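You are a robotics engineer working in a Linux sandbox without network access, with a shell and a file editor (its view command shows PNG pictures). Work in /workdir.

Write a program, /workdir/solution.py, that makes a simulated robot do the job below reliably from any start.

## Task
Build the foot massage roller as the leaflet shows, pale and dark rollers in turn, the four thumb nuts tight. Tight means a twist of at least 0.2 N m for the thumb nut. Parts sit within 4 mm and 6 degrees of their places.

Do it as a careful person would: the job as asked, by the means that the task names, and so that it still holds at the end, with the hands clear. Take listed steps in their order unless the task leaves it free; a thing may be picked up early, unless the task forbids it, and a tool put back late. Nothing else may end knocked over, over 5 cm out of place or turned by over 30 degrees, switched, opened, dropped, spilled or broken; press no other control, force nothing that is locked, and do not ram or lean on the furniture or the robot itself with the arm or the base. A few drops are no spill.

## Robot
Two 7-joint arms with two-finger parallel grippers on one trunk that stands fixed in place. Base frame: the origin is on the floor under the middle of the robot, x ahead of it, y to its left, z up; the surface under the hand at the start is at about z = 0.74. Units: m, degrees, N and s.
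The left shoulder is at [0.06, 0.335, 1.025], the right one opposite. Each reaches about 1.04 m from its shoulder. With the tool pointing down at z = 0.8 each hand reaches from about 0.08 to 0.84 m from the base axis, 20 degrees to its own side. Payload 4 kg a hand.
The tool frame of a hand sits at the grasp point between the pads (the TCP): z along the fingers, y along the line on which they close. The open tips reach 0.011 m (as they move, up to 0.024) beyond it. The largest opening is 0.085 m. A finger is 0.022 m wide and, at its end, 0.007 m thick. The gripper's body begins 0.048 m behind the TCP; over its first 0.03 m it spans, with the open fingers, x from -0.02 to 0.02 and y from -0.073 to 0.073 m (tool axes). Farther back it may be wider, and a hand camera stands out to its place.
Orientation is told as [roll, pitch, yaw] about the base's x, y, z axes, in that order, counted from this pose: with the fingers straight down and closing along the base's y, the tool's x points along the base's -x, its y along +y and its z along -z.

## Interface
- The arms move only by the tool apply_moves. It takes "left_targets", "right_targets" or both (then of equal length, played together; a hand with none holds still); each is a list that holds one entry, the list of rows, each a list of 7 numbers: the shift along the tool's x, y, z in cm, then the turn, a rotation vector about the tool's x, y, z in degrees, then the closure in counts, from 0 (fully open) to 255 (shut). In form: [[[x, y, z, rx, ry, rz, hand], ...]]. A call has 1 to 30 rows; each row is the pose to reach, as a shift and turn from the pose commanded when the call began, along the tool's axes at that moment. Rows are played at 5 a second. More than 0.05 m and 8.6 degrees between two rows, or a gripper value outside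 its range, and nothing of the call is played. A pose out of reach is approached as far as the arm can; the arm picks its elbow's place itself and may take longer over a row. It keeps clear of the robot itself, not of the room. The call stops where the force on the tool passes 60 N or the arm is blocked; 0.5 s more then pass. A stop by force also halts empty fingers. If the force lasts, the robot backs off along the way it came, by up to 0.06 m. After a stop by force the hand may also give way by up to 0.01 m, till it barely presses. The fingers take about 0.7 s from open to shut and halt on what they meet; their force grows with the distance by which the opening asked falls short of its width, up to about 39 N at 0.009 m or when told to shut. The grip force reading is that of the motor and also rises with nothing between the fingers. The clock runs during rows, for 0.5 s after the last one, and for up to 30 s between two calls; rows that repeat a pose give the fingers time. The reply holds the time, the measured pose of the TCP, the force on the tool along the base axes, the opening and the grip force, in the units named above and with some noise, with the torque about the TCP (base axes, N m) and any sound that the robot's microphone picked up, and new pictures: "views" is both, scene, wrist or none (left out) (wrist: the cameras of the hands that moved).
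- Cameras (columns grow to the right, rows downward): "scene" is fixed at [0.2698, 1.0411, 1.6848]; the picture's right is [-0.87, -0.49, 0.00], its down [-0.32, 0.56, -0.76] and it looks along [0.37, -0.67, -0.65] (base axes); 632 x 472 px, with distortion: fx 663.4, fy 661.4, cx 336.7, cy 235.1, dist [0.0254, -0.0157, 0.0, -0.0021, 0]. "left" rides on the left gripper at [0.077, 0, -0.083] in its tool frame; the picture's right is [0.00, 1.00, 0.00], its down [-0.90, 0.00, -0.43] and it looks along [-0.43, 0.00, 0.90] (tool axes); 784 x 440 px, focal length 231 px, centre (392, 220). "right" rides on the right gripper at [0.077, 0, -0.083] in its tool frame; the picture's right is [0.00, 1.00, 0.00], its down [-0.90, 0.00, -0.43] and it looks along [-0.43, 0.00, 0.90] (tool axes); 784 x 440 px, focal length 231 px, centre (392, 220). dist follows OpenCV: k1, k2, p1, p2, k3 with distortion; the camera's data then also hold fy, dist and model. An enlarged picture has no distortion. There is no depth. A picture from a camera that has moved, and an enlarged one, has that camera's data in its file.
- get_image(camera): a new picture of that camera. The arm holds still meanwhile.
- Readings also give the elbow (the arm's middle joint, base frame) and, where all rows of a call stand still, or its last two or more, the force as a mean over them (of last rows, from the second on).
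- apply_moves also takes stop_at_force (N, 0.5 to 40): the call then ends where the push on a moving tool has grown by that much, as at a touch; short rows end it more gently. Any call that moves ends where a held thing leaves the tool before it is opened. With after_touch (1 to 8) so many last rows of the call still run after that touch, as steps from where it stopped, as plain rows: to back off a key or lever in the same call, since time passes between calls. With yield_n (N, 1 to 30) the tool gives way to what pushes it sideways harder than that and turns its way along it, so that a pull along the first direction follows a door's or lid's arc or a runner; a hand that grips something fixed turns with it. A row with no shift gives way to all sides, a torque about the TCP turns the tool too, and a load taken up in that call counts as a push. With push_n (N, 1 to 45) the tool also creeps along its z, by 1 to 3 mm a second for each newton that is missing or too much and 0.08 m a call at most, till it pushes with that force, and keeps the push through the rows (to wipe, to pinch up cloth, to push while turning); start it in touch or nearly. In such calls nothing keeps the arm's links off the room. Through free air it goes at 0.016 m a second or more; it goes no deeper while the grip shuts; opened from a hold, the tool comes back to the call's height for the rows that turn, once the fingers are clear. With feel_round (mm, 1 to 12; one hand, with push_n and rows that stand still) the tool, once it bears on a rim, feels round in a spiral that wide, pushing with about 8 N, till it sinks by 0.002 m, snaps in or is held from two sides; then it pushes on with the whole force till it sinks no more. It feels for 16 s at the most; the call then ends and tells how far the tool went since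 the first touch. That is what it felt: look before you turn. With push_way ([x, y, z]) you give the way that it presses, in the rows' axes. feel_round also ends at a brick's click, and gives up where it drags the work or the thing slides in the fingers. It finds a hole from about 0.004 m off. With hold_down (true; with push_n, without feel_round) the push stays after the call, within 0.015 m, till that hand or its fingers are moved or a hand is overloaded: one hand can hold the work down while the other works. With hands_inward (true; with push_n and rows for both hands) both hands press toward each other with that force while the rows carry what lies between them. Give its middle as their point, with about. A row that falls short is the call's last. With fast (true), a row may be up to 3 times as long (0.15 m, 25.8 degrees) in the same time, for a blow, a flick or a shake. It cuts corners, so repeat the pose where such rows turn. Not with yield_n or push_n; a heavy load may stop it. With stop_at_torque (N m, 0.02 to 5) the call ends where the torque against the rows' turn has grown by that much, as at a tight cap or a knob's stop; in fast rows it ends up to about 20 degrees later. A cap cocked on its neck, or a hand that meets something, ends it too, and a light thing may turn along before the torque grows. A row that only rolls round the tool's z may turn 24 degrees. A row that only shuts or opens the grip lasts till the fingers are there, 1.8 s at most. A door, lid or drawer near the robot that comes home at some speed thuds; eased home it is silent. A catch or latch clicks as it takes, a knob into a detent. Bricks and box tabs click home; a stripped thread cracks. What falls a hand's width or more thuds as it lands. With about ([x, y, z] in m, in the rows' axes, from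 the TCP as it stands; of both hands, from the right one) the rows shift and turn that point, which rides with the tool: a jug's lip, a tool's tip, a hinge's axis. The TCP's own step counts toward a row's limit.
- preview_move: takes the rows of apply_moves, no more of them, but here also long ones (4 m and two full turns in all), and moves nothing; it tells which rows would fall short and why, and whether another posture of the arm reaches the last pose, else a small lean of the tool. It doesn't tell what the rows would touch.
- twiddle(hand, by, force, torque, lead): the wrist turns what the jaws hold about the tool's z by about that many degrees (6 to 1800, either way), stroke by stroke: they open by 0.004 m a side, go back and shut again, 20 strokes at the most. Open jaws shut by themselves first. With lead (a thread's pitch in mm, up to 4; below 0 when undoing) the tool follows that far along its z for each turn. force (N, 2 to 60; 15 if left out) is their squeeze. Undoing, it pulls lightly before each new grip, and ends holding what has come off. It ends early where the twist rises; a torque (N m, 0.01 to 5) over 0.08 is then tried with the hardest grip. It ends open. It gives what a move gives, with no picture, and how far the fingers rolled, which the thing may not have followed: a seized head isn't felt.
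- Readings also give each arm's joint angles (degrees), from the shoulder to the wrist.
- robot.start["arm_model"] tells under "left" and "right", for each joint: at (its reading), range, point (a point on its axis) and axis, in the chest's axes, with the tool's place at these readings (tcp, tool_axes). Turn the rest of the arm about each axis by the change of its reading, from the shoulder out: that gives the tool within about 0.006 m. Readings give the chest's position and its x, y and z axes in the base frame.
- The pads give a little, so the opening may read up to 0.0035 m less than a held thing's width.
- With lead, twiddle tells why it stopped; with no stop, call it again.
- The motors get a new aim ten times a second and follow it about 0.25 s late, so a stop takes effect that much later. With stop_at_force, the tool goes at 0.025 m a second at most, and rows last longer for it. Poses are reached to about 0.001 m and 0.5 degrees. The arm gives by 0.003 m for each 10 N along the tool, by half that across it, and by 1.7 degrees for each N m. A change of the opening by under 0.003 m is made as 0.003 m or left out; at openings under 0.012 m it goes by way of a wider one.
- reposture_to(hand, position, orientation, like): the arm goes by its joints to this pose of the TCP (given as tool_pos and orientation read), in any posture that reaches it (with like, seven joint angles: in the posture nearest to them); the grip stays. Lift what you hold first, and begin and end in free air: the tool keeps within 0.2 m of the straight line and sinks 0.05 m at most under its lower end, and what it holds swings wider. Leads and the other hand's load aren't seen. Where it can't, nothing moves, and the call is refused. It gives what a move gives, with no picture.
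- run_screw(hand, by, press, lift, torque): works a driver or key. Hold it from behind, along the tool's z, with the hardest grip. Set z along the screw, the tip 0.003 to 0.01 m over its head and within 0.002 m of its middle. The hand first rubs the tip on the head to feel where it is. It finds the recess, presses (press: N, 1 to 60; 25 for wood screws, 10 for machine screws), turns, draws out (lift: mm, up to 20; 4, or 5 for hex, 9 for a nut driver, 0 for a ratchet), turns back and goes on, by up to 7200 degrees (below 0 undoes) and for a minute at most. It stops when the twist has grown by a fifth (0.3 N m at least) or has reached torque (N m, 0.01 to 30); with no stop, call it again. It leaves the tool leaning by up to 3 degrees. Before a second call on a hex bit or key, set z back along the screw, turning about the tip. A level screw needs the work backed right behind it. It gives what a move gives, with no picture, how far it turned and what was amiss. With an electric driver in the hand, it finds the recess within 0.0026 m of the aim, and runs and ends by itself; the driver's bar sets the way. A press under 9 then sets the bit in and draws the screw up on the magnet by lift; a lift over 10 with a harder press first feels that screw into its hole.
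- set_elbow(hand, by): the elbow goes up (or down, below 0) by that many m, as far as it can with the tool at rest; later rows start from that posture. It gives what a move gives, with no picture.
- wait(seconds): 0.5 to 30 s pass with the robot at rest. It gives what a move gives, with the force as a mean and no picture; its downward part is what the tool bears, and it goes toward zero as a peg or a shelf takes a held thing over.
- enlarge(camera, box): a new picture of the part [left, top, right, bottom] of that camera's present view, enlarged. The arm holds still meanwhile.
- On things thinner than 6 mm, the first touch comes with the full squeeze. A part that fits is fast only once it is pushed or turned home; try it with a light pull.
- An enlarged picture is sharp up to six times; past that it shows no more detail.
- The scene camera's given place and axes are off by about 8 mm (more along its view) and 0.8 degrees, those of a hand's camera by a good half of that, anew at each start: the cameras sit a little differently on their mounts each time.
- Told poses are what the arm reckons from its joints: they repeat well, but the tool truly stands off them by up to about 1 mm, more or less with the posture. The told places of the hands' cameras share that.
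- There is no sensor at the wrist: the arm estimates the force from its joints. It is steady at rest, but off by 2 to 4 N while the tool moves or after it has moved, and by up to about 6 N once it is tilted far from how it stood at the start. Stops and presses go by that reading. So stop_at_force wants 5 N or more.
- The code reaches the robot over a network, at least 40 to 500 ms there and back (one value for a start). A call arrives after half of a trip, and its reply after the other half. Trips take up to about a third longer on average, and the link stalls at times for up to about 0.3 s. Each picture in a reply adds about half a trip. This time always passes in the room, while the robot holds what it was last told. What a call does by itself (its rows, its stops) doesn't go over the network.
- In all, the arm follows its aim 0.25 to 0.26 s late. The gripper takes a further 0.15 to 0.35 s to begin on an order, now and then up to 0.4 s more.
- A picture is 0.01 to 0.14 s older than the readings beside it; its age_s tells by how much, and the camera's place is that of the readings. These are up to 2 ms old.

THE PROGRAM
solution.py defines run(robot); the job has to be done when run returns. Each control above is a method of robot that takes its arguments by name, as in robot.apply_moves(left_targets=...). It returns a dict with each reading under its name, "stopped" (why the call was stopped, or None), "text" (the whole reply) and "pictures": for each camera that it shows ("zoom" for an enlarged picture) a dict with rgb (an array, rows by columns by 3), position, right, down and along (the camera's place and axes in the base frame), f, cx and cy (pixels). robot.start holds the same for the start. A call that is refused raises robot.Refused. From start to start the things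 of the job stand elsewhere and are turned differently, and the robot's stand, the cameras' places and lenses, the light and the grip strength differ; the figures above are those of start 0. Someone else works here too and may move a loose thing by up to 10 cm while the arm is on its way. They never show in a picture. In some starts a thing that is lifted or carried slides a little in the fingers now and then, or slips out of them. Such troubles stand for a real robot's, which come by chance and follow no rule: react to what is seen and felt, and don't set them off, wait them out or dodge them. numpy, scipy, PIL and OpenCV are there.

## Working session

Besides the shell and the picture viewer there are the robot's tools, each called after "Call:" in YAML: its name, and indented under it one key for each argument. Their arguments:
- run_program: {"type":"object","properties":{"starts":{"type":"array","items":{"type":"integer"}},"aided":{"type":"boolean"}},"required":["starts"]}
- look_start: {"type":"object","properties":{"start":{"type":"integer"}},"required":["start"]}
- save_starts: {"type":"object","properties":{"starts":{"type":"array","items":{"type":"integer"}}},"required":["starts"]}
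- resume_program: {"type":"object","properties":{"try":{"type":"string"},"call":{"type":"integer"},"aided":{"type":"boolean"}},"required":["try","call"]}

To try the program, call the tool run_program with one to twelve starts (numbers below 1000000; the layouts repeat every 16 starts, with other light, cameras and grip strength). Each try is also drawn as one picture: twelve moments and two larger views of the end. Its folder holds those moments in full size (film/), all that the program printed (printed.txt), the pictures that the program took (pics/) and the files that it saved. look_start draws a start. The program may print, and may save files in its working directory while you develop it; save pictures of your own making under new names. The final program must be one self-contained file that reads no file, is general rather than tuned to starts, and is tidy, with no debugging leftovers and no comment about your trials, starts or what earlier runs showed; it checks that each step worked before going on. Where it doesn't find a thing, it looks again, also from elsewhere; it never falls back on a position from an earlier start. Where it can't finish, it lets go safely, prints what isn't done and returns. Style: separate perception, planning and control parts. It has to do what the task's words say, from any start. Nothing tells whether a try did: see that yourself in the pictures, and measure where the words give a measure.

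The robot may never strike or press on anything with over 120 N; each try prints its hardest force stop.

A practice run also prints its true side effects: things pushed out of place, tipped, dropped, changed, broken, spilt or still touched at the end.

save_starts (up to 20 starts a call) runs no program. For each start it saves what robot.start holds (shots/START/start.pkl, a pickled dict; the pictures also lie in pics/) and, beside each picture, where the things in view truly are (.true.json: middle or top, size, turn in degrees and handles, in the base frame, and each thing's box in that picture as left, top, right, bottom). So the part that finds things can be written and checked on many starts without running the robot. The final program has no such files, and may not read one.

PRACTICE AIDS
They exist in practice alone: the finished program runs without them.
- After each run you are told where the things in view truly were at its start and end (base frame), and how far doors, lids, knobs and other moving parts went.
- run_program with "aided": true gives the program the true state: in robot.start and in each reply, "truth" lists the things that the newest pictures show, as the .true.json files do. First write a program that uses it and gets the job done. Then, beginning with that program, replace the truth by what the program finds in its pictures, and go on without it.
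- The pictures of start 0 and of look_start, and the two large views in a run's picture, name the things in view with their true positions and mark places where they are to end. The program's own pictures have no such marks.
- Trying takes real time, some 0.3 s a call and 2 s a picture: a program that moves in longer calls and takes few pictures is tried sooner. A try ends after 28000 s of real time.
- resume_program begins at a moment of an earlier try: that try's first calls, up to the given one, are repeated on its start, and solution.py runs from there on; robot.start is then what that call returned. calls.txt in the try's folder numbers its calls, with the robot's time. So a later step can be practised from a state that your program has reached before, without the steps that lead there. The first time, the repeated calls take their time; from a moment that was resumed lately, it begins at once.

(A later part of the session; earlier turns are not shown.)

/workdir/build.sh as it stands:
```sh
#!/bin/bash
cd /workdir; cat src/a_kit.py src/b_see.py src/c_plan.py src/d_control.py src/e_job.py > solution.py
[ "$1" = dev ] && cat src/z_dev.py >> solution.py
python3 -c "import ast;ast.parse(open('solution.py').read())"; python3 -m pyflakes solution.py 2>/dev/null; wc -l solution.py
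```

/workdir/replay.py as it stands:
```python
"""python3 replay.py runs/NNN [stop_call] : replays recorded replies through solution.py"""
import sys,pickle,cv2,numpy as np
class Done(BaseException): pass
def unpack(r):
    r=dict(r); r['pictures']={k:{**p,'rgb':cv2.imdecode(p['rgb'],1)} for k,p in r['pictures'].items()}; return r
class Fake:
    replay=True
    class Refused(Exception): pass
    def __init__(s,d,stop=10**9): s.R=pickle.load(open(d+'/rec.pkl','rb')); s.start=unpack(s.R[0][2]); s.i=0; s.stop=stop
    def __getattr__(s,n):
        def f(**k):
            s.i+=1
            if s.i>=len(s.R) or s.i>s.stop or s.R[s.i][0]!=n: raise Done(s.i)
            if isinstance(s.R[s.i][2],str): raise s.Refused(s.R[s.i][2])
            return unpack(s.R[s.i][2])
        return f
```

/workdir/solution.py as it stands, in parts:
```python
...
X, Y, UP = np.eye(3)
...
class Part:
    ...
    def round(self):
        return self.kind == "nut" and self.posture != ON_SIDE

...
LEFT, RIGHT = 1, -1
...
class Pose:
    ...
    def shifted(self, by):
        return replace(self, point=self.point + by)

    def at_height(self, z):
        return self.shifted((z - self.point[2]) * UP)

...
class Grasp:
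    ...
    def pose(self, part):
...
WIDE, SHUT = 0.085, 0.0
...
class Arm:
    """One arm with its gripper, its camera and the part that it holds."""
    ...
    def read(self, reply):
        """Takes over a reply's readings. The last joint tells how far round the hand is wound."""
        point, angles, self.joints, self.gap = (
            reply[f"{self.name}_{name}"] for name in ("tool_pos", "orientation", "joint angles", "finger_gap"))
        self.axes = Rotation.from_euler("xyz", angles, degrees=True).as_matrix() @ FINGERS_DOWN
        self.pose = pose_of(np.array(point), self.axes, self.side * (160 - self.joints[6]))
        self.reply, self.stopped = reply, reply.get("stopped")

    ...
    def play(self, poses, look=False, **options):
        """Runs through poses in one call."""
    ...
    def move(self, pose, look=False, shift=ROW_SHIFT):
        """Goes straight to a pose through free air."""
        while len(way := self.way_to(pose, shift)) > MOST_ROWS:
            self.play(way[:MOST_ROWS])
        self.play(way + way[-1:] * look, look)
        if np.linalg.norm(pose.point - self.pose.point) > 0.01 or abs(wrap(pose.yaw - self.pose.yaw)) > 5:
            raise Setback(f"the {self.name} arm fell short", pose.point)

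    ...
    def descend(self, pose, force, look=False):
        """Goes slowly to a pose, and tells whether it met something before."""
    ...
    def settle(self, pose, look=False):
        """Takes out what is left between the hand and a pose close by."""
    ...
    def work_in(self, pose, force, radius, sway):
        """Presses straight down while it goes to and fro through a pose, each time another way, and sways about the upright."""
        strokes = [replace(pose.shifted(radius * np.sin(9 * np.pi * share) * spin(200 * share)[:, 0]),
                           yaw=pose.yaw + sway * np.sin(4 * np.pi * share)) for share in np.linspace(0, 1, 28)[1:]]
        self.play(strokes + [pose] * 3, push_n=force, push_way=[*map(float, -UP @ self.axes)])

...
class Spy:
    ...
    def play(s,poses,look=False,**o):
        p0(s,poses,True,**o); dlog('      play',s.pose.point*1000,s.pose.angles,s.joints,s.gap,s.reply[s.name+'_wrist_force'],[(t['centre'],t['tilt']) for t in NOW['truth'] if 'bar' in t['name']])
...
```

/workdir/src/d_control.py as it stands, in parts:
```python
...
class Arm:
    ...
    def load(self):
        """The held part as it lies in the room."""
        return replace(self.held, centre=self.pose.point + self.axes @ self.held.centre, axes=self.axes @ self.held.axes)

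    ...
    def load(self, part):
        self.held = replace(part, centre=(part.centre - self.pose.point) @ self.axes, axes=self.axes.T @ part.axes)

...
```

```bash
cd /workdir; ls runs | tail -30; grep -n "fill\|recover\|push_n" runs/025_start185/log.txt | sed -n 1,60p | cut -c1-170
```

```text
017_start167
018_start167
019_start167
020_start162
021_start162
022_start162
023_start168
023_start169
023_start170
023_start171
023_start172
023_start173
023_start174
023_start175
023_start176
023_start177
024_start169
025_start178
025_start179
025_start180
025_start181
025_start182
025_start183
025_start184
025_start185
025_start186
025_start187
025_start188
025_start189
026_start178
77:#77 t192 fill far bar
93:#99 t236 fill near bar
107:#116 t273     apply_m {'push_n': 6} z 0.8289 F [-1.7, 0.4, 4.4] gap 0.022 
108:#117 t279     apply_m {'push_n': 6} z 0.8289 F [-2.4, 1.1, 5.1] gap 0.022 
109:#118 t286     apply_m {'push_n': 6} z 0.816 F [-0.6, 0.8, 0.1] gap 0.022 
110:#119 t293     apply_m {'push_n': 6} z 0.7909 F [-1.1, -0.2, 4.2] gap 0.022 
113:#124 t302 fill pale roller in notch 1
130:#142 t341 fill pale roller in notch 3
148:#163 t375 fill pale roller in notch 5
164:#178 t403 fill dark roller in notch 2
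180:#198 t438 fill dark roller in notch 4
196:#215 t470 fill far rail
210:#235 t512     apply_m {'push_n': 6} z 0.8251 F [-4.4, 4.3, 6.1] gap 0.022 
211:#236 t519     apply_m {'push_n': 6} z 0.8251 F [-3.8, 4.0, 5.3] gap 0.022 
212:#237 t525     apply_m {'push_n': 6} z 0.8251 F [-4.2, 4.3, 4.9] gap 0.022 
213:#238 t532     apply_m {'push_n': 6} z 0.8251 F [-1.2, 3.2, 4.3] gap 0.022 
216:#243 t540 recover the far rail does not sit in its place
219:#247 t549 fill far rail
234:#265 t579 fill near rail
248:#282 t615     apply_m {'push_n': 6} z 0.8256 F [-1.3, 0.6, 5.1] gap 0.022 
249:#283 t621     apply_m {'push_n': 6} z 0.8256 F [0.2, 1.9, 4.4] gap 0.022 
250:#284 t628     apply_m {'push_n': 6} z 0.8255 F [-0.6, 2.5, 6.0] gap 0.022 
251:#285 t635     apply_m {'push_n': 6} z 0.8255 F [0.8, 2.6, 5.1] gap 0.022 
254:#290 t643 recover the near rail does not sit in its place
261:#294 t652 fill near rail
268:#300 t666 recover the rail part is not where it was
275:#305 t675 fill near rail
291:#328 t713 fill far left nut
313:#413 t1003 fill near left nut
336:#500 t1296 fill far right nut
359:#589 t1584 fill near right nut
```

```bash
cd /workdir
sed -n 196,292p runs/025_start185/log.txt | cut -c1-190; ./build.sh dev && python3 tmp/resume.py runs/025_start185 215 && echo "Job.still_to_do=lambda self:[s for s in SEATS[:9] if s not in self.scene.filled]" >> solution.py
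```

```text
#215 t470 fill far rail
#219 t480   inspect base ok [660.1  28.8 750. ] tilt 0.0 sup 0.90 moved [ 0.2  0.6 -0. ] px 0.4 err[ 0.1 -0.2  0. ] dyaw -0.2 truetilt 0
#219 t480 pick rail[797.9 388.8 746. ] 0 Grasp(side=1, yaw=np.float64(180.42123890236488), pitch=25.0, shift=0.0, spare=0.014)
#220 t484   pick rail ok [798.  389.4 746. ] tilt 0.0 sup 1.00 moved [0.1 0.6 0. ] px 0.6 err[-2.  -0.6 -0. ] dyaw -0.6 truetilt 0
#221 t486   pick rail ok [797.8 389.5 746. ] tilt 0.0 sup 1.00 moved [-0.3  0.2 -0. ] px 0.6 err[-2.2 -0.5 -0. ] dyaw -0.6 truetilt 0
#222 t488     apply_m {'stop_at_force': 12} z 0.7681 F [-0.3, -0.7, -0.3] gap 0.0363 
#222 t488   pick rail ok [797.5 389.6 746. ] tilt 0.0 sup 1.00 moved [-0.3  0.   0. ] px 0.6 err[-2.5 -0.4 -0. ] dyaw -0.5 truetilt 0
#225 t491    settle [ 0.8 -0.   0.6] 0.02
#226 t492   pick rail ok [797.6 389.5 746. ] tilt 0.0 sup 1.00 moved [ 0.2 -0.  -0. ] px 0.7 err[-2.4 -0.5 -0. ] dyaw 0.3 truetilt 0
#228 t497   check_load rail ok [719.   28.8 834.4] tilt 0.7 sup 0.84 moved [ 0.7 -0.1  0.4] px 0.2 err[-1.   0.8  0.4] dyaw -0.1 truetilt 0
#229 t499   check_load rail ok [720.5  27.9 822.1] tilt 0.7 sup 0.93 moved [ 0.7 -0.2  0.5] px 0.5 err[-0.5  0.9  1.1] dyaw -0.1 truetilt 0
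#232 t502    settle [-0.4  0.9  0.8] 0.13
#233 t504     apply_m {'stop_at_force': 9} z 0.825 F [0.1, 1.4, -0.1] gap 0.022 stopped in row 8 (left hand): the force on the tool changed 
#234 t505     apply_m {'stop_at_force': 9} z 0.825 F [0.2, -0.1, 0.2] gap 0.022 stopped in row 3 (left hand): the force on the tool changed 
#235 t512     apply_m {'push_n': 6} z 0.8251 F [-4.4, 4.3, 6.1] gap 0.022 
#236 t519     apply_m {'push_n': 6} z 0.8251 F [-3.8, 4.0, 5.3] gap 0.022 
#237 t525     apply_m {'push_n': 6} z 0.8251 F [-4.2, 4.3, 4.9] gap 0.022 
#238 t532     apply_m {'push_n': 6} z 0.8251 F [-1.2, 3.2, 4.3] gap 0.022 
#243 t540   inspect base ok [659.6  28.3 750. ] tilt 0.0 sup 0.68 moved [ 0.5 -0.5  0. ] px 0.6 err[-0.4 -0.7  0. ] dyaw -0.1 truetilt 0
#243 t540   seated rail ok [719.6  26.2 801.2] tilt 1.3 sup 0.75 moved [ 2.  -0.   7.2] px 8.5 err[-1.4 -1.8 -0.8] dyaw -0.2 truetilt 0
#243 t540 recover the far rail does not sit in its place
#247 t549   find_base base ok [659.3  28.9 750. ] tilt 0.0 sup 0.75 moved [-0.6 -0.3 -0. ] px 0.6 err[-0.7 -0.1  0. ] dyaw -0.1 truetilt 0
#247 t549   review rail ok [719.9  27.4 801.2] tilt 0.2 sup 0.86 moved [ 1.2 -0.3  7.2] px 5.6 err[-1.1 -0.6 -0.8] dyaw -0.1 truetilt 0
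#247 t549 fill far rail
#250 t556   inspect base ok [660.   28.6 750. ] tilt 0.0 sup 0.79 moved [ 0.3  0.7 -0. ] px 0.5 err[ 0.  -0.4  0. ] dyaw -0.3 truetilt 0
#250 t556 pick rail[719.9  27.4 801.2] -90 Grasp(side=1, yaw=np.float64(89.8939963382902), pitch=25.0, shift=0.0, spare=0.014)
#251 t558   pick rail ok [720.8  28.3 801.2] tilt 0.2 sup 0.77 moved [-0.9  0.9  0. ] px 1.5 err[-0.2  0.3 -0.8] dyaw -0.2 truetilt 0
#252 t560   pick rail ok [720.3  28.  801.2] tilt 0.2 sup 0.89 moved [ 0.3 -0.5  0. ] px 0.6 err[-0.7 -0.  -0.8] dyaw -0.1 truetilt 0
#253 t561     apply_m {'stop_at_force': 12} z 0.8239 F [-0.2, -1.0, -0.1] gap 0.0367 
#253 t561   pick rail ok [720.2  27.4 801.2] tilt 0.2 sup 0.93 moved [ 0.6 -0.1  0. ] px 1.1 err[-0.8 -0.6 -0.8] dyaw -0.2 truetilt 0
#254 t562    settle [0.  0.1 0.2] 0.11
#255 t564   pick rail FAIL [720.3  27.4 801.2] tilt 0.2 sup 0.20 moved [-0.  0.  0.] px 0.2 err[-0.7 -0.6 -0.8] dyaw -0.2 truetilt 1
#257 t566   check_load rail ok [720.4  28.3 837.6] tilt 1.6 sup 0.82 moved [-0.1 -0.1  1.8] px 1.3 err[-0.6  0.3  0.6] dyaw -0.2 truetilt 1
#258 t568   check_load rail ok [719.2  28.3 823.5] tilt 1.7 sup 0.82 moved [-0.2  0.   2. ] px 1.2 err[-0.8  0.3  1.5] dyaw 0.3 truetilt 1
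#259 t569    settle [ 0.2  0.1 -0.5] 0.14
#260 t571     apply_m {'stop_at_force': 9} z 0.8162 F [0.4, -0.2, 2.5] gap 0.022 
#265 t579   inspect base ok [660.   28.2 750. ] tilt 0.0 sup 0.89 moved [ 0.4 -0.1 -0. ] px 0.6 err[-0.  -0.8  0. ] dyaw -0.1 truetilt 0
#265 t579   seated rail ok [719.4  28.1 793.9] tilt 0.2 sup 0.85 moved [ 0.  -0.5 -0.1] px 0.8 err[-1.6  0.1 -0.1] dyaw -0.1 truetilt 0
#265 t579 fill near rail
#268 t585   inspect base ok [658.6  28.4 750. ] tilt 0.0 sup 1.00 moved [-0.2 -1.3  0. ] px 1.3 err[-1.4 -0.6  0. ] dyaw -0.1 truetilt 0
#268 t585 pick rail[774.2 466.7 746. ] 3 Grasp(side=1, yaw=np.float64(182.8750705573749), pitch=25.0, shift=0.0, spare=0.014)
#269 t588   pick rail ok [774.4 467.2 746. ] tilt 0.0 sup 1.00 moved [0.3 0.5 0. ] px 0.5 err[-1.6 -0.8 -0. ] dyaw -0.2 truetilt 0
#270 t590   pick rail ok [774.  467.8 746. ] tilt 0.0 sup 1.00 moved [-0.4  0.6 -0. ] px 1.3 err[-2.  -0.2 -0. ] dyaw -0.1 truetilt 0
#271 t592     apply_m {'stop_at_force': 12} z 0.7682 F [-1.1, -0.7, -0.3] gap 0.0367 
#271 t592   pick rail ok [773.7 467.7 746. ] tilt 0.0 sup 1.00 moved [-0.3 -0.1  0. ] px 0.5 err[-2.3 -0.3 -0. ] dyaw -0.1 truetilt 0
#272 t593    settle [-0.3  0.   0.1] 0.04
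#273 t594   pick rail ok [773.7 467.8 746. ] tilt 0.0 sup 1.00 moved [0.  0.2 0. ] px 0.1 err[-2.3 -0.2 -0. ] dyaw -0.2 truetilt 0
#275 t600   check_load rail ok [600.2  26.2 838.9] tilt 1.1 sup 0.90 moved [ 0.8 -0.3  1.4] px 0.8 err[-0.8  0.2  1.9] dyaw 0.2 truetilt 0
#276 t602   check_load rail ok [598.4  28.4 823.2] tilt 1.4 sup 0.93 moved [ 0.7 -0.1  2.3] px 0.7 err[-0.6  0.4  3.2] dyaw -0.3 truetilt 0
#279 t604    settle [-0.3  0.7 -0. ] -0.10
#280 t607     apply_m {'stop_at_force': 9} z 0.8256 F [-1.4, 0.6, 0.3] gap 0.022 stopped in row 8 (left hand): the force on the tool changed 
#281 t608     apply_m {'stop_at_force': 9} z 0.8256 F [-0.7, 0.7, 0.1] gap 0.022 stopped in row 3 (left hand): the force on the tool changed 
#282 t615     apply_m {'push_n': 6} z 0.8256 F [-1.3, 0.6, 5.1] gap 0.022 
#283 t621     apply_m {'push_n': 6} z 0.8256 F [0.2, 1.9, 4.4] gap 0.022 
#284 t628     apply_m {'push_n': 6} z 0.8255 F [-0.6, 2.5, 6.0] gap 0.022 
#285 t635     apply_m {'push_n': 6} z 0.8255 F [0.8, 2.6, 5.1] gap 0.022 
#290 t643   inspect base ok [658.8  28.3 750. ] tilt 0.0 sup 1.00 moved [0.  0.1 0. ] px 0.2 err[-1.2  0.3  0. ] dyaw -0.0 truetilt 0
#290 t643   seated rail ok [598.4  26.7 801.8] tilt 0.2 sup 0.92 moved [ 1.6 -0.4  7.8] px 13.3 err[-0.6 -0.3 -0.2] dyaw -0.2 truetilt 0
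#290 t643 recover the near rail does not sit in its place
#294 t652   find_base base ok [658.8  28.6 750. ] tilt 0.0 sup 1.00 moved [-0.3 -0.  -0. ] px 0.2 err[-1.2  0.6  0. ] dyaw 0.0 truetilt 0
#294 t652   review nut ok [551.   39.7 747. ] tilt 0.0 sup 0.95 moved [ 0. -0. -0.] px 0.0 err[-0.   0.7 -0. ] dyaw 0.0 truetilt 0
#294 t652   review nut ok [550.6  99.3 747. ] tilt 0.0 sup 1.00 moved [ 0. -0. -0.] px 0.0 err[-0.4  0.3 -0. ] dyaw 0.0 truetilt 0
#294 t652   review nut ok [551.3 -19.7 747. ] tilt 0.0 sup 0.98 moved [ 0. -0. -0.] px 0.0 err[-0.7  0.3 -0. ] dyaw 0.0 truetilt 0
#294 t652   review nut ok [550.2 -78.8 747. ] tilt 0.0 sup 0.98 moved [ 0.  0. -0.] px 0.0 err[-0.8  1.2 -0. ] dyaw 0.0 truetilt 0
#294 t652   review rail ok [597.9  27.  800.9] tilt 0.1 sup 0.85 moved [ 1.5 -0.8  6.9] px 5.5 err[-1.1 -0.  -1.1] dyaw -0.1 truetilt 0
#294 t652 fill near rail
#297 t661   inspect base ok [658.7  28.1 750. ] tilt 0.0 sup 1.00 moved [ 0.5 -0.1  0. ] px 0.5 err[-1.3  0.1  0. ] dyaw -0.0 truetilt 0
#297 t661 pick rail[597.9  27.  800.9] -90 Grasp(side=1, yaw=np.float64(89.86787088101667), pitch=25.0, shift=0.0, spare=0.014)
#298 t662   pick rail ok [597.7  26.9 800.9] tilt 0.1 sup 0.94 moved [ 0.1 -0.1  0. ] px 0.1 err[-1.3 -0.1 -1.1] dyaw -0.0 truetilt 0
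#299 t664   pick rail ok [598.6  26.8 800.9] tilt 0.1 sup 0.94 moved [0.1 0.8 0. ] px 1.0 err[-0.4 -0.2 -1.1] dyaw -0.2 truetilt 0
#300 t666     apply_m {'stop_at_force': 12} z 0.8227 F [-1.4, -0.3, 0.4] gap 0.0367 
#300 t666   pick rail FAIL [598.5  26.9 800.9] tilt 0.1 sup 0.20 moved [-0.1 -0.1  0. ] px 0.5 err[-0.5 -0.1 -1.1] dyaw -0.2 truetilt 0
#300 t666 recover the rail part is not where it was
#305 t675   find_base base ok [658.6  28.5 750. ] tilt 0.0 sup 1.00 moved [-0.4 -0.1 -0. ] px 0.4 err[-1.4  0.5  0. ] dyaw -0.1 truetilt 0
#305 t675   review nut ok [550.9  39.7 747. ] tilt 0.0 sup 0.97 moved [-0. -0. -0.] px 0.0 err[-0.1  0.7 -0. ] dyaw 0.0 truetilt 0
#305 t675   review nut ok [550.5  99.2 747. ] tilt 0.0 sup 1.00 moved [-0. -0. -0.] px 0.0 err[-0.5  0.2 -0. ] dyaw 0.0 truetilt 0
#305 t675   review nut ok [551.1 -19.7 747. ] tilt 0.0 sup 0.98 moved [ 0. -0. -0.] px 0.0 err[-0.9  0.3 -0. ] dyaw 0.0 truetilt 0
#305 t675   review nut ok [550.2 -78.9 747. ] tilt 0.0 sup 0.97 moved [-0.  0. -0.] px 0.0 err[-0.8  1.1 -0. ] dyaw 0.0 truetilt 0
#305 t675   review rail ok [597.7  26.7 800.9] tilt 0.2 sup 0.87 moved [ 0.  -0.9  0. ] px 0.8 err[-1.3 -0.3 -1.1] dyaw -0.1 truetilt 0
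#305 t675 fill near rail
#308 t685   inspect base ok [658.8  28.1 750. ] tilt 0.0 sup 1.00 moved [0.4 0.2 0. ] px 0.4 err[-1.2  0.1  0. ] dyaw -0.1 truetilt 0
#308 t685 pick rail[597.7  26.7 800.9] -90 Grasp(side=1, yaw=np.float64(89.85998253594506), pitch=25.0, shift=0.0, spare=0.014)
#309 t686   pick rail ok [598.1  26.7 800.9] tilt 0.2 sup 0.93 moved [0.  0.4 0. ] px 0.8 err[-0.9 -0.3 -1.1] dyaw -0.1 truetilt 0
#310 t688   pick rail ok [598.3  26.7 800.9] tilt 0.2 sup 0.92 moved [0.  0.2 0. ] px 0.1 err[-0.7 -0.3 -1.1] dyaw -0.2 truetilt 0
#311 t690     apply_m {'stop_at_force': 12} z 0.8234 F [-0.4, 0.1, 0.4] gap 0.0367 
#311 t690   pick rail ok [598.6  27.2 800.9] tilt 0.2 sup 0.70 moved [-0.5  0.3 -0. ] px 1.0 err[-0.4  0.2 -1.1] dyaw -0.2 truetilt 0
#314 t693    settle [ 0.9 -0.6  0.7] 0.15
#315 t695   pick rail FAIL [599.2  26.6 800.9] tilt 0.2 sup 0.20 moved [0.6 0.6 0. ] px 2.1 err[-0.8 -0.4 -1.1] dyaw -0.1 truetilt 0
#317 t697   check_load rail ok [599.2  28.4 838.3] tilt 0.9 sup 0.90 moved [-0.3  0.5  2.3] px 1.8 err[-0.8  0.4  1.3] dyaw -0.0 truetilt 0
#318 t698   check_load rail ok [599.6  28.5 822.7] tilt 0.5 sup 0.91 moved [-0.1  0.2  1.3] px 0.3 err[-1.4  0.5  2.7] dyaw -0.1 truetilt 1
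#321 t701    settle [ 0.1 -0.7 -0.2] 0.09
#322 t704     apply_m {'stop_at_force': 9} z 0.8186 F [0.6, -1.2, 1.1] gap 0.022 stopped in row 8 (left hand): the force on the tool changed 
#323 t705     apply_m {'stop_at_force': 9} z 0.8155 F [-1.6, -0.5, 5.3] gap 0.022 
#328 t713   inspect base ok [658.7  28.5 750. ] tilt 0.0 sup 0.99 moved [-0.4 -0.2  0. ] px 0.4 err[-1.3  0.5  0. ] dyaw -0.1 truetilt 0
#328 t713   seated rail ok [599.1  28.9 794.1] tilt 0.0 sup 0.84 moved [-0.3  0.4  0.1] px 0.4 err[-0.9  0.9  0.1] dyaw -0.4 truetilt 0
#328 t713 fill far left nut
#330 t717   inspect base ok [658.7  28.8 750. ] tilt 0.0 sup 1.00 moved [-0.3  0.  -0. ] px 3.3 err[-1.3  0.8  0. ] dyaw 0.1 truetilt 0
1705 solution.py
```

Call:
resume_program:
  try: "025_start185"
  call: 215
  aided: true

```text
start 185: the program ran to its end; ended at 626 s after 73 calls; force stops 0; side effects: none; picture: runs/027_start185/film.png
truly, at the start (base frame, m): roller base middle [0.747, 0.033, 0.775], turned -85.0 degrees; notched bar middle [0.718, 0.24, 0.755], turned -11.0 degrees; top rail middle [0.8, 0.39, 0.746], turned 1.0 degrees; notched bar middle [0.768, 0.325, 0.755], turned -4.0 degrees; top rail middle [0.776, 0.468, 0.746], turned 3.0 degrees; ribbed roller middle [0.746, -0.186, 0.762], turned -92.0 degrees; studded roller middle [0.742, -0.336, 0.762], turned -92.0 degrees; ribbed roller middle [0.745, -0.236, 0.762], turned -92.0 degrees; studded roller middle [0.74, -0.386, 0.762], turned -92.0 degrees; ribbed roller middle [0.743, -0.286, 0.762], turned -92.0 degrees; thumb nut middle [0.558, 0.041, 0.747], turned 173.0 degrees; thumb nut middle [0.588, 0.094, 0.747], turned 173.0 degrees; thumb nut middle [0.629, 0.02, 0.747], turned 168.0 degrees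; thumb nut middle [0.629, -0.067, 0.747], turned 179.0 degrees; roller rest middle [0.743, -0.286, 0.746], turned -92.0 degrees
truly, at the end (base frame, m): roller base middle [0.66, 0.029, 0.775], turned -90.0 degrees; notched bar middle [0.72, 0.029, 0.773], turned -90.0 degrees; top rail middle [0.72, 0.028, 0.794], turned -90.0 degrees; notched bar middle [0.6, 0.028, 0.773], turned -90.0 degrees; top rail middle [0.6, 0.029, 0.794], turned -90.0 degrees; ribbed roller middle [0.659, 0.128, 0.782], turned -89.0 degrees; studded roller middle [0.66, 0.078, 0.782], turned -90.0 degrees; ribbed roller middle [0.66, 0.028, 0.782], turned -89.0 degrees; studded roller middle [0.66, -0.022, 0.782], turned -89.0 degrees; ribbed roller middle [0.659, -0.072, 0.782], turned -89.0 degrees; thumb nut middle [0.551, 0.039, 0.747], turned -158.0 degrees; thumb nut middle [0.551, 0.099, 0.747], turned -157.0 degrees; thumb nut middle [0.552, -0.02, 0.747], turned 138.0 degrees; thumb nut middle [0.551, -0.08, 0.747], turned 149.0 degrees; roller rest middle [0.743, -0.286, 0.746], turned -92.0 degrees
near rail: the near rail does not sit in its place
The foot massage roller is built.
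clock 626 calls 73 cpu 7
```

```bash
cd /workdir && grep -n "fill\|recover\|apply_m\|settle\|check_load" runs/027_start185/log.txt | cut -c1-190
```

```text
1:#0 t0 fill far rail
6:#7 t488     apply_m {'stop_at_force': 12} z 0.7681 F [-0.3, -0.8, -0.5] gap 0.0363 
8:#8 t489    settle [ 0.2  0.3 -0.1] 0.05
10:#11 t496   check_load rail ok [720.3  27.8 838.3] tilt 0.9 sup 0.83 moved [ 0.5 -0.2  1.9] px 0.7 err[-0.7  0.8  2.3] dyaw 0.2 truetilt 0
11:#12 t497   check_load rail ok [719.6  28.  821.1] tilt 0.7 sup 0.70 moved [ 0.6 -0.1  0.3] px 1.5 err[-0.4  1.   1.1] dyaw -0.3 truetilt 1
12:#15 t500    settle [ 1.  -0.5  0.4] -0.18
13:#16 t502     apply_m {'stop_at_force': 9} z 0.8235 F [-1.4, -0.9, -1.7] gap 0.022 stopped in row 8 (left hand): the force on the tool changed 
14:#17 t504     apply_m {'stop_at_force': 9} z 0.8168 F [-1.1, 3.1, 3.4] gap 0.022 
17:#22 t512 fill near rail
22:#28 t526     apply_m {'stop_at_force': 12} z 0.7689 F [-0.1, 1.2, 0.6] gap 0.0367 
24:#31 t528    settle [ 0.4  0.3 -0.6] 0.19
26:#34 t536   check_load rail ok [597.2  28.4 837.8] tilt 0.8 sup 0.93 moved [ 0.8 -0.2  1.2] px 0.7 err[-0.8  0.4  1.8] dyaw 0.3 truetilt 0
27:#35 t537   check_load rail ok [598.6  28.3 821.8] tilt 0.7 sup 0.94 moved [ 0.8 -0.2  1. ] px 0.8 err[-0.4  0.3  1.8] dyaw -0.2 truetilt 0
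28:#38 t540    settle [ 0.2  0.6 -0. ] -0.25
29:#39 t542     apply_m {'stop_at_force': 9} z 0.8248 F [-1.3, -0.7, 0.6] gap 0.022 stopped in row 8 (left hand): the force on the tool changed 
30:#40 t543     apply_m {'stop_at_force': 9} z 0.8248 F [-0.1, -1.2, -0.3] gap 0.022 stopped in row 3 (left hand): the force on the tool changed 
31:#41 t550     apply_m {'push_n': 6} z 0.8248 F [-0.3, 2.5, 5.0] gap 0.022 
32:#42 t557     apply_m {'push_n': 6} z 0.8248 F [-0.9, 1.9, 5.1] gap 0.022 
33:#43 t564     apply_m {'push_n': 6} z 0.8248 F [-0.4, 0.8, 4.9] gap 0.022 
34:#44 t570     apply_m {'push_n': 6} z 0.8248 F [0.9, 2.5, 6.1] gap 0.022 
37:#49 t579 recover the near rail does not sit in its place
44:#53 t587 fill near rail
49:#59 t603     apply_m {'stop_at_force': 12} z 0.8233 F [0.1, -0.6, 0.5] gap 0.0367 
51:#62 t606    settle [-0.1  0.1  0.8] 0.22
53:#65 t610   check_load rail ok [598.7  28.6 838.6] tilt 1.0 sup 0.90 moved [-0.6  0.1  2.6] px 0.8 err[-1.3 -0.4  1.6] dyaw 0.2 truetilt 1
54:#66 t611   check_load rail ok [598.7  28.5 823.4] tilt 1.2 sup 0.90 moved [-0.5  0.1  3. ] px 0.4 err[-1.3 -0.5  1.4] dyaw 0.1 truetilt 1
55:#66 t611    settle [ 0.2 -0.1 -0.5] -0.04
56:#67 t614     apply_m {'stop_at_force': 9} z 0.8158 F [0.1, -0.5, 1.9] gap 0.022 
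```

```bash
cd /workdir && cat > tmp/t40.py <<'E'
import pickle,sys,numpy as np
np.set_printoptions(precision=4,suppress=True,linewidth=200)
R=[r for r in pickle.load(open(f'/workdir/runs/{sys.argv[1]}/rec.pkl','rb')) if not isinstance(r[2],str)]
for n in range(int(sys.argv[2]),int(sys.argv[3])+1):
    name,k,r=R[n]; h=sys.argv[4] if len(sys.argv)>4 else 'left'
    T=[t for t in r.get('truth',[]) if t['name'] in sys.argv[5:]] if r.get('pictures') else []
    print(n,{a:b for a,b in k.items() if 'targets' not in a and a not in('push_way','views')},r[h+'_tool_pos'],r[h+'_orientation'],'F',r[h+'_wrist_force'],'T',r[h+'_torque'],r[h+'_finger_gap'],[(t['centre'],t['yaw'],t['tilt']) for t in T])
E
python3 tmp/t40.py 027_start185 35 48 left 'top rail'; python3 tmp/t40.py 025_start185 112 120 left 'notched bar'; python3 tmp/t40.py 025_start185 229 240 left 'top rail'
```

```text
35 {} [0.5987, 0.0067, 0.843] [0.0, 25.3, 90.0] F [-0.3, -0.3, -0.4] T [-0.21, -0.15, -0.1] 0.022 [([0.72, 0.028, 0.794], -90.0, 0), ([0.599, 0.028, 0.82], -90.0, 0)]
36 {} [0.5982, 0.0059, 0.8436] [0.2, 24.6, 90.1] F [0.3, -0.2, -0.4] T [-0.14, -0.03, -0.13] 0.022 []
37 {} [0.5983, 0.0064, 0.8436] [0.0, 25.4, 90.5] F [0.1, 0.0, -0.2] T [-0.04, -0.13, -0.21] 0.022 []
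38 {} [0.5984, 0.0067, 0.8431] [-0.3, 24.9, 89.9] F [-0.5, -1.8, -1.0] T [0.14, -0.22, -0.16] 0.022 []
39 {'stop_at_force': 9} [0.5983, 0.0064, 0.8248] [0.2, 25.2, 90.2] F [-1.3, -0.7, 0.6] T [-0.19, -0.39, -0.21] 0.022 []
40 {'stop_at_force': 9} [0.5985, 0.0064, 0.8248] [0.1, 25.2, 90.3] F [-0.1, -1.2, -0.3] T [-0.31, -0.38, -0.3] 0.022 []
41 {'push_n': 6} [0.5988, 0.0063, 0.8248] [-0.2, 25.1, 90.3] F [-0.3, 2.5, 5.0] T [-0.19, -0.14, -0.22] 0.022 []
42 {'push_n': 6} [0.5984, 0.0062, 0.8248] [0.1, 25.0, 90.3] F [-0.9, 1.9, 5.1] T [-0.22, -0.24, -0.17] 0.022 []
43 {'push_n': 6} [0.5985, 0.0062, 0.8248] [-0.1, 25.0, 90.3] F [-0.4, 0.8, 4.9] T [0.02, -0.3, 0.01] 0.022 []
44 {'push_n': 6} [0.5983, 0.0062, 0.8248] [-0.1, 25.1, 90.3] F [0.9, 2.5, 6.1] T [-0.07, -0.06, -0.22] 0.022 []
45 {} [0.5962, 0.0051, 0.8196] [-0.1, 25.1, 90.3] F [-1.2, -0.4, 0.3] T [-0.02, -0.28, -0.12] 0.0308 []
46 {} [0.5974, 0.005, 0.8653] [0.5, 25.3, 90.5] F [0.3, -1.2, -0.2] T [0.1, -0.1, -0.14] 0.0596 []
47 {} [0.5771, 0.1273, 0.8753] [-0.2, 25.0, 90.3] F [-0.9, -0.7, 0.0] T [0.05, -0.15, -0.06] 0.0596 [([0.72, 0.028, 0.794], -90.0, 0), ([0.599, 0.027, 0.802], -90.0, 0)]
48 {} [0.6879, 0.0861, 0.8746] [0.2, 24.8, 89.9] F [-0.7, -0.8, 0.8] T [0.1, -0.21, 0.0] 0.0596 [([0.72, 0.028, 0.794], -90.0, 0), ([0.599, 0.027, 0.802], -90.0, 0)]
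112 {} [0.5999, 0.0294, 0.8469] [-0.1, 25.2, 89.7] F [-0.1, 0.2, -0.8] T [-0.1, -0.15, -0.12] 0.022 [([0.72, 0.029, 0.773], -90.0, 0), ([0.601, 0.028, 0.829], -90.0, 0)]
113 {} [0.5992, 0.0301, 0.8481] [-0.1, 25.2, 89.7] F [0.0, -1.2, -1.1] T [0.02, -0.16, -0.2] 0.022 []
114 {'stop_at_force': 9} [0.5992, 0.03, 0.8289] [-0.1, 25.3, 89.7] F [0.8, -0.1, -1.2] T [-0.12, -0.02, -0.21] 0.022 []
115 {'stop_at_force': 9} [0.5991, 0.0301, 0.8289] [0.1, 25.2, 89.9] F [0.0, -0.2, -0.3] T [-0.17, -0.04, -0.09] 0.022 []
116 {'push_n': 6} [0.5995, 0.03, 0.8289] [-0.4, 25.2, 89.6] F [-1.7, 0.4, 4.4] T [-0.12, -0.17, -0.05] 0.022 []
117 {'push_n': 6} [0.5991, 0.0299, 0.8289] [0.2, 24.9, 89.9] F [-2.4, 1.1, 5.1] T [-0.31, -0.15, -0.2] 0.022 []
118 {'push_n': 6} [0.5987, 0.0301, 0.816] [0.2, 24.7, 90.0] F [-0.6, 0.8, 0.1] T [0.21, -0.3, 0.01] 0.022 []
119 {'push_n': 6} [0.5994, 0.0288, 0.7909] [0.1, 25.2, 89.8] F [-1.1, -0.2, 4.2] T [0.14, -0.17, -0.18] 0.022 []
120 {} [0.5989, 0.0291, 0.7885] [0.2, 25.2, 89.9] F [-0.3, -0.6, 0.4] T [0.18, -0.07, -0.2] 0.0304 []
229 {} [0.7206, 0.006, 0.8441] [-0.2, 24.9, 90.0] F [-0.8, -0.5, 0.0] T [0.05, -0.39, -0.04] 0.022 [([0.721, 0.027, 0.821], -90.0, 0), ([0.776, 0.468, 0.746], 3.0, 0)]
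230 {} [0.7202, 0.0057, 0.8436] [-0.2, 24.9, 89.5] F [-0.9, 0.1, -2.1] T [-0.2, -0.33, -0.09] 0.022 []
231 {} [0.7205, 0.0054, 0.8434] [0.3, 24.7, 90.2] F [-1.3, -0.7, -0.7] T [0.02, -0.36, -0.02] 0.022 []
232 {} [0.7197, 0.0069, 0.8443] [-0.2, 24.9, 90.0] F [-0.2, -0.3, -0.6] T [0.03, -0.29, -0.25] 0.022 []
233 {'stop_at_force': 9} [0.7198, 0.0069, 0.825] [-0.1, 24.9, 89.9] F [0.1, 1.4, -0.1] T [-0.31, -0.2, -0.11] 0.022 []
234 {'stop_at_force': 9} [0.7199, 0.0069, 0.825] [0.2, 25.0, 90.0] F [0.2, -0.1, 0.2] T [-0.16, -0.15, -0.1] 0.022 []
235 {'push_n': 6} [0.7202, 0.0067, 0.8251] [0.2, 25.0, 90.1] F [-4.4, 4.3, 6.1] T [-0.11, -0.17, 0.14] 0.022 []
236 {'push_n': 6} [0.7202, 0.0065, 0.8251] [-0.1, 24.8, 89.9] F [-3.8, 4.0, 5.3] T [-0.08, -0.08, 0.09] 0.022 []
237 {'push_n': 6} [0.7203, 0.0064, 0.8251] [0.1, 24.7, 90.0] F [-4.2, 4.3, 4.9] T [-0.15, -0.25, 0.19] 0.022 []
238 {'push_n': 6} [0.7202, 0.0063, 0.8251] [-0.3, 24.8, 89.9] F [-1.2, 3.2, 4.3] T [0.21, -0.06, 0.04] 0.022 []
239 {} [0.7195, 0.0036, 0.8225] [0.3, 25.0, 89.7] F [0.4, -0.8, -0.6] T [0.06, -0.17, -0.29] 0.0308 []
240 {} [0.7188, 0.0033, 0.8647] [0.0, 25.2, 89.6] F [-0.9, -1.5, -0.1] T [0.03, -0.23, 0.02] 0.0596 []
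```

```bash
cd /workdir && sed -n '250,262p' runs/027_start185/calls.txt | cut -c1-200; sed -n '232,238p' runs/025_start185/calls.txt | cut -c1-200; grep -c push_n runs/02[35]_start*/log.txt; grep -h "push_n" runs/02[35]_start*/log.txt | cut -c1-140 | head -70
```

```text
250 537.0 s apply_moves
251 538.1 s apply_moves
252 539.0 s apply_moves
253 539.9 s apply_moves
254 542.1 s apply_moves
255 543.4 s apply_moves
256 550.1 s apply_moves
257 556.8 s apply_moves
258 563.5 s apply_moves
259 570.2 s apply_moves
260 571.9 s apply_moves
261 573.5 s apply_moves
262 575.2 s apply_moves
232 501.6 s apply_moves
233 503.9 s apply_moves
234 505.2 s apply_moves
235 511.9 s apply_moves
236 518.6 s apply_moves
237 525.3 s apply_moves
238 532.0 s apply_moves
runs/023_start168/log.txt:1
runs/023_start169/log.txt:10
runs/023_start170/log.txt:5
runs/023_start171/log.txt:0
runs/023_start172/log.txt:2
runs/023_start173/log.txt:1
runs/023_start174/log.txt:3
runs/023_start175/log.txt:5
runs/023_start176/log.txt:0
runs/023_start177/log.txt:9
runs/025_start178/log.txt:0
runs/025_start179/log.txt:2
runs/025_start180/log.txt:4
runs/025_start181/log.txt:4
runs/025_start182/log.txt:0
runs/025_start183/log.txt:1
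runs/025_start184/log.txt:4
runs/025_start185/log.txt:12
runs/025_start186/log.txt:6
runs/025_start187/log.txt:3
runs/025_start188/log.txt:0
runs/025_start189/log.txt:3
#108 t254     apply_m {'push_n': 6} z 0.7906 F [3.8, -0.3, 3.9] gap 0.022 
#109 t262     apply_m {'push_n': 6} z 0.8189 F [-1.8, 3.0, 4.6] gap 0.022 
#110 t269     apply_m {'push_n': 6} z 0.8186 F [0.2, 4.5, 4.4] gap 0.022 
#111 t275     apply_m {'push_n': 6} z 0.8185 F [-0.2, 2.8, 4.3] gap 0.022 
#112 t282     apply_m {'push_n': 6} z 0.7899 F [1.8, 2.2, 3.2] gap 0.022 
#260 t548     apply_m {'push_n': 6} z 0.824 F [1.7, 2.3, 4.7] gap 0.022 
#261 t554     apply_m {'push_n': 6} z 0.824 F [0.4, 3.5, 5.4] gap 0.022 
#262 t561     apply_m {'push_n': 6} z 0.8239 F [-0.5, 2.8, 4.7] gap 0.022 
#263 t568     apply_m {'push_n': 6} z 0.8156 F [-1.5, 5.1, 4.7] gap 0.022 
#288 t616     apply_m {'push_n': 6} z 0.816 F [-1.1, 3.4, 5.9] gap 0.022 
#289 t622     apply_m {'push_n': 6} z 0.8158 F [2.1, 2.4, 4.9] gap 0.022 
#233 t469     apply_m {'push_n': 6} z 0.8376 F [1.1, -0.9, 5.8] gap 0.0221 
#234 t476     apply_m {'push_n': 6} z 0.8156 F [2.0, -0.7, 4.6] gap 0.0221 
#258 t522     apply_m {'push_n': 6} z 0.8243 F [1.9, 0.4, 4.8] gap 0.0221 
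#259 t529     apply_m {'push_n': 6} z 0.8161 F [0.2, 0.9, 4.4] gap 0.0221 
#631 t2706     apply_m {'push_n': 6, 'feel_round': 3} z 0.8316 F [-3.1, -4.2, 2.8] gap 0.0252 stopped in row 2 (left hand): it sank and bear
#268 t576     apply_m {'push_n': 6} z 0.8164 F [-0.8, -0.1, 4.1] gap 0.0221 
#269 t583     apply_m {'push_n': 6} z 0.8163 F [-1.2, -0.2, 5.2] gap 0.0221 
#339 t814     apply_m {'push_n': 6, 'feel_round': 3} z 0.8335 F [-1.7, -2.1, -1.3] gap 0.0252 stopped in row 2 (left hand): it sank and bear
#294 t657     apply_m {'push_n': 6} z 0.8238 F [0.1, 2.0, 5.2] gap 0.0221 
#295 t664     apply_m {'push_n': 6} z 0.8158 F [-2.0, 1.6, 5.7] gap 0.0221 
#318 t717     apply_m {'push_n': 6} z 0.8163 F [0.2, 1.6, 5.3] gap 0.0221 
#162 t373     apply_m {'push_n': 6} z 0.7997 F [-4.3, 5.0, 4.4] gap 0.022 
#163 t380     apply_m {'push_n': 6} z 0.7982 F [-3.0, 2.5, 4.3] gap 0.022 
#164 t387     apply_m {'push_n': 6} z 0.7902 F [-0.1, 1.2, 3.9] gap 0.022 
#320 t687     apply_m {'push_n': 6} z 0.8246 F [-0.8, 2.9, 5.7] gap 0.022 
#321 t694     apply_m {'push_n': 6} z 0.8168 F [0.8, 1.4, 4.0] gap 0.022 
#106 t246     apply_m {'push_n': 6} z 0.8289 F [-1.5, 1.1, 4.2] gap 0.022 
#107 t253     apply_m {'push_n': 6} z 0.8291 F [-3.5, 2.6, 5.6] gap 0.022 
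#108 t259     apply_m {'push_n': 6} z 0.7991 F [-1.9, 1.1, 0.1] gap 0.022 
#109 t266     apply_m {'push_n': 6} z 0.7908 F [-2.4, 2.6, 4.2] gap 0.022 
#134 t314     apply_m {'push_n': 6} z 0.8058 F [-5.0, 4.0, 3.2] gap 0.022 
#135 t320     apply_m {'push_n': 6} z 0.8046 F [-3.8, 3.8, 3.6] gap 0.022 
#136 t327     apply_m {'push_n': 6} z 0.8029 F [-4.2, 4.5, 5.5] gap 0.022 
#137 t334     apply_m {'push_n': 6} z 0.7924 F [-1.9, 2.3, 5.5] gap 0.022 
#271 t566     apply_m {'push_n': 6} z 0.8166 F [-3.2, 1.5, 5.9] gap 0.022 
#126 t268     apply_m {'push_n': 6} z 0.7926 F [1.0, 0.0, 3.8] gap 0.022 
#127 t275     apply_m {'push_n': 6} z 0.7927 F [0.5, 0.1, 4.3] gap 0.022 
#109 t271     apply_m {'push_n': 6} z 0.8212 F [-2.5, -0.1, 4.3] gap 0.0221 
#110 t278     apply_m {'push_n': 6} z 0.7909 F [-1.7, 0.8, 3.4] gap 0.0221 
#256 t567     apply_m {'push_n': 6} z 0.8216 F [-1.0, 1.6, 5.5] gap 0.0221 
#257 t574     apply_m {'push_n': 6} z 0.8168 F [-0.5, 1.4, 6.2] gap 0.0221 
#246 t540     apply_m {'push_n': 6} z 0.8252 F [-1.9, 1.3, 5.9] gap 0.022 
#247 t547     apply_m {'push_n': 6} z 0.817 F [-1.6, 2.5, 4.7] gap 0.022 
#464 t1248     apply_m {'push_n': 6, 'feel_round': 3} z 0.8336 F [0.1, -0.3, 1.2] gap 0.0253 stopped in row 2 (right hand): it sank and bear
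#554 t1549     apply_m {'push_n': 6, 'feel_round': 3} z 0.833 F [-1.1, -1.2, 1.2] gap 0.0253 stopped in row 2 (right hand): it sank and bear
#272 t548     apply_m {'push_n': 6} z 0.818 F [-4.8, 2.8, 5.7] gap 0.022 
#108 t245     apply_m {'push_n': 6} z 0.795 F [1.8, -1.7, -0.7] gap 0.022 
#109 t251     apply_m {'push_n': 6} z 0.7904 F [0.8, -1.7, 4.3] gap 0.022 
#247 t508     apply_m {'push_n': 6} z 0.8159 F [-1.0, 2.4, 5.5] gap 0.022 
#291 t587     apply_m {'push_n': 6, 'feel_round': 3} z 0.8316 F [0.4, -0.2, 2.9] gap 0.0255 stopped in row 2 (left hand): it sank and bears 
#116 t273     apply_m {'push_n': 6} z 0.8289 F [-1.7, 0.4, 4.4] gap 0.022 
#117 t279     apply_m {'push_n': 6} z 0.8289 F [-2.4, 1.1, 5.1] gap 0.022 
#118 t286     apply_m {'push_n': 6} z 0.816 F [-0.6, 0.8, 0.1] gap 0.022 
#119 t293     apply_m {'push_n': 6} z 0.7909 F [-1.1, -0.2, 4.2] gap 0.022 
#235 t512     apply_m {'push_n': 6} z 0.8251 F [-4.4, 4.3, 6.1] gap 0.022 
#236 t519     apply_m {'push_n': 6} z 0.8251 F [-3.8, 4.0, 5.3] gap 0.022 
#237 t525     apply_m {'push_n': 6} z 0.8251 F [-4.2, 4.3, 4.9] gap 0.022 
#238 t532     apply_m {'push_n': 6} z 0.8251 F [-1.2, 3.2, 4.3] gap 0.022 
#282 t615     apply_m {'push_n': 6} z 0.8256 F [-1.3, 0.6, 5.1] gap 0.022 
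#283 t621     apply_m {'push_n': 6} z 0.8256 F [0.2, 1.9, 4.4] gap 0.022 
#284 t628     apply_m {'push_n': 6} z 0.8255 F [-0.6, 2.5, 6.0] gap 0.022 
#285 t635     apply_m {'push_n': 6} z 0.8255 F [0.8, 2.6, 5.1] gap 0.022 
#90 t207     apply_m {'push_n': 6} z 0.7942 F [3.0, -0.2, 4.4] gap 0.022 
#114 t251     apply_m {'push_n': 6} z 0.8287 F [0.0, 0.5, 5.0] gap 0.022 
#115 t258     apply_m {'push_n': 6} z 0.8215 F [2.1, 2.5, 2.6] gap 0.022 
#116 t264     apply_m {'push_n': 6} z 0.7907 F [2.0, 0.1, 2.8] gap 0.022 
#281 t533     apply_m {'push_n': 6} z 0.8174 F [0.4, 0.8, 5.0] gap 0.022 
#282 t540     apply_m {'push_n': 6} z 0.8174 F [1.2, 0.3, 5.1] gap 0.022 
#267 t575     apply_m {'push_n': 6} z 0.817 F [0.0, 0.7, 5.9] gap 0.022 
```

```bash
cd /workdir && ./build.sh && cat >> solution.py <<'E'

def run(robot):
    arm=Arm.__new__(Arm); arm.robot,arm.side,arm.name=robot,LEFT,'left'; arm.held=None; arm.opening=SHUT; arm.read(robot.start)
    p0=arm.pose; zs=p0.point[2]; down=lambda:[*map(float,-UP@arm.axes)]
    def st(tag): print(f"  {tag} d{np.round((arm.pose.point-p0.point)*1000,1)} yaw{arm.pose.yaw-p0.yaw:.1f} F{arm.reply['left_wrist_force']} t{arm.reply['clock']:.0f} {(arm.stopped or '')[22:150]}")
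    def feel(r,n):
        arm.play([arm.pose]*2,push_n=n,feel_round=r,push_way=down()); st(f'feel{r}')
    feel(3,6)
    if arm.pose.point[2]>zs-0.004: feel(4,6)
    c=arm.pose
    if c.point[2]>zs-0.004: return
    c=c.at_height(zs)
    for r in (2,4):
      for dx,dy,dw in ((0,1.7,0),(0,-1.7,0),(1.7,0,0),(-1.7,0,0),(0,0,0.8),(0,0,-0.8),(1.2,1.2,0.3),(-1.2,-1.2,0.3)):
        arm.move(c.shifted(0.018*UP),shift=0.004); arm.settle(c.shifted(0.018*UP))
        arm.move(c.shifted(0.006*UP),shift=0.004)
        q=replace(c.shifted(np.array([dx,dy,0])/1000),yaw=c.yaw+dw)
        arm.move(q.shifted(0.005*UP)); arm.descend(q.shifted(-0.012*UP),9)
        print(r,dx,dy,dw); st('down')
        for _ in range(2):
            if arm.pose.point[2]>zs-0.005: feel(r,6)
E
```

```text
1637 solution.py
```

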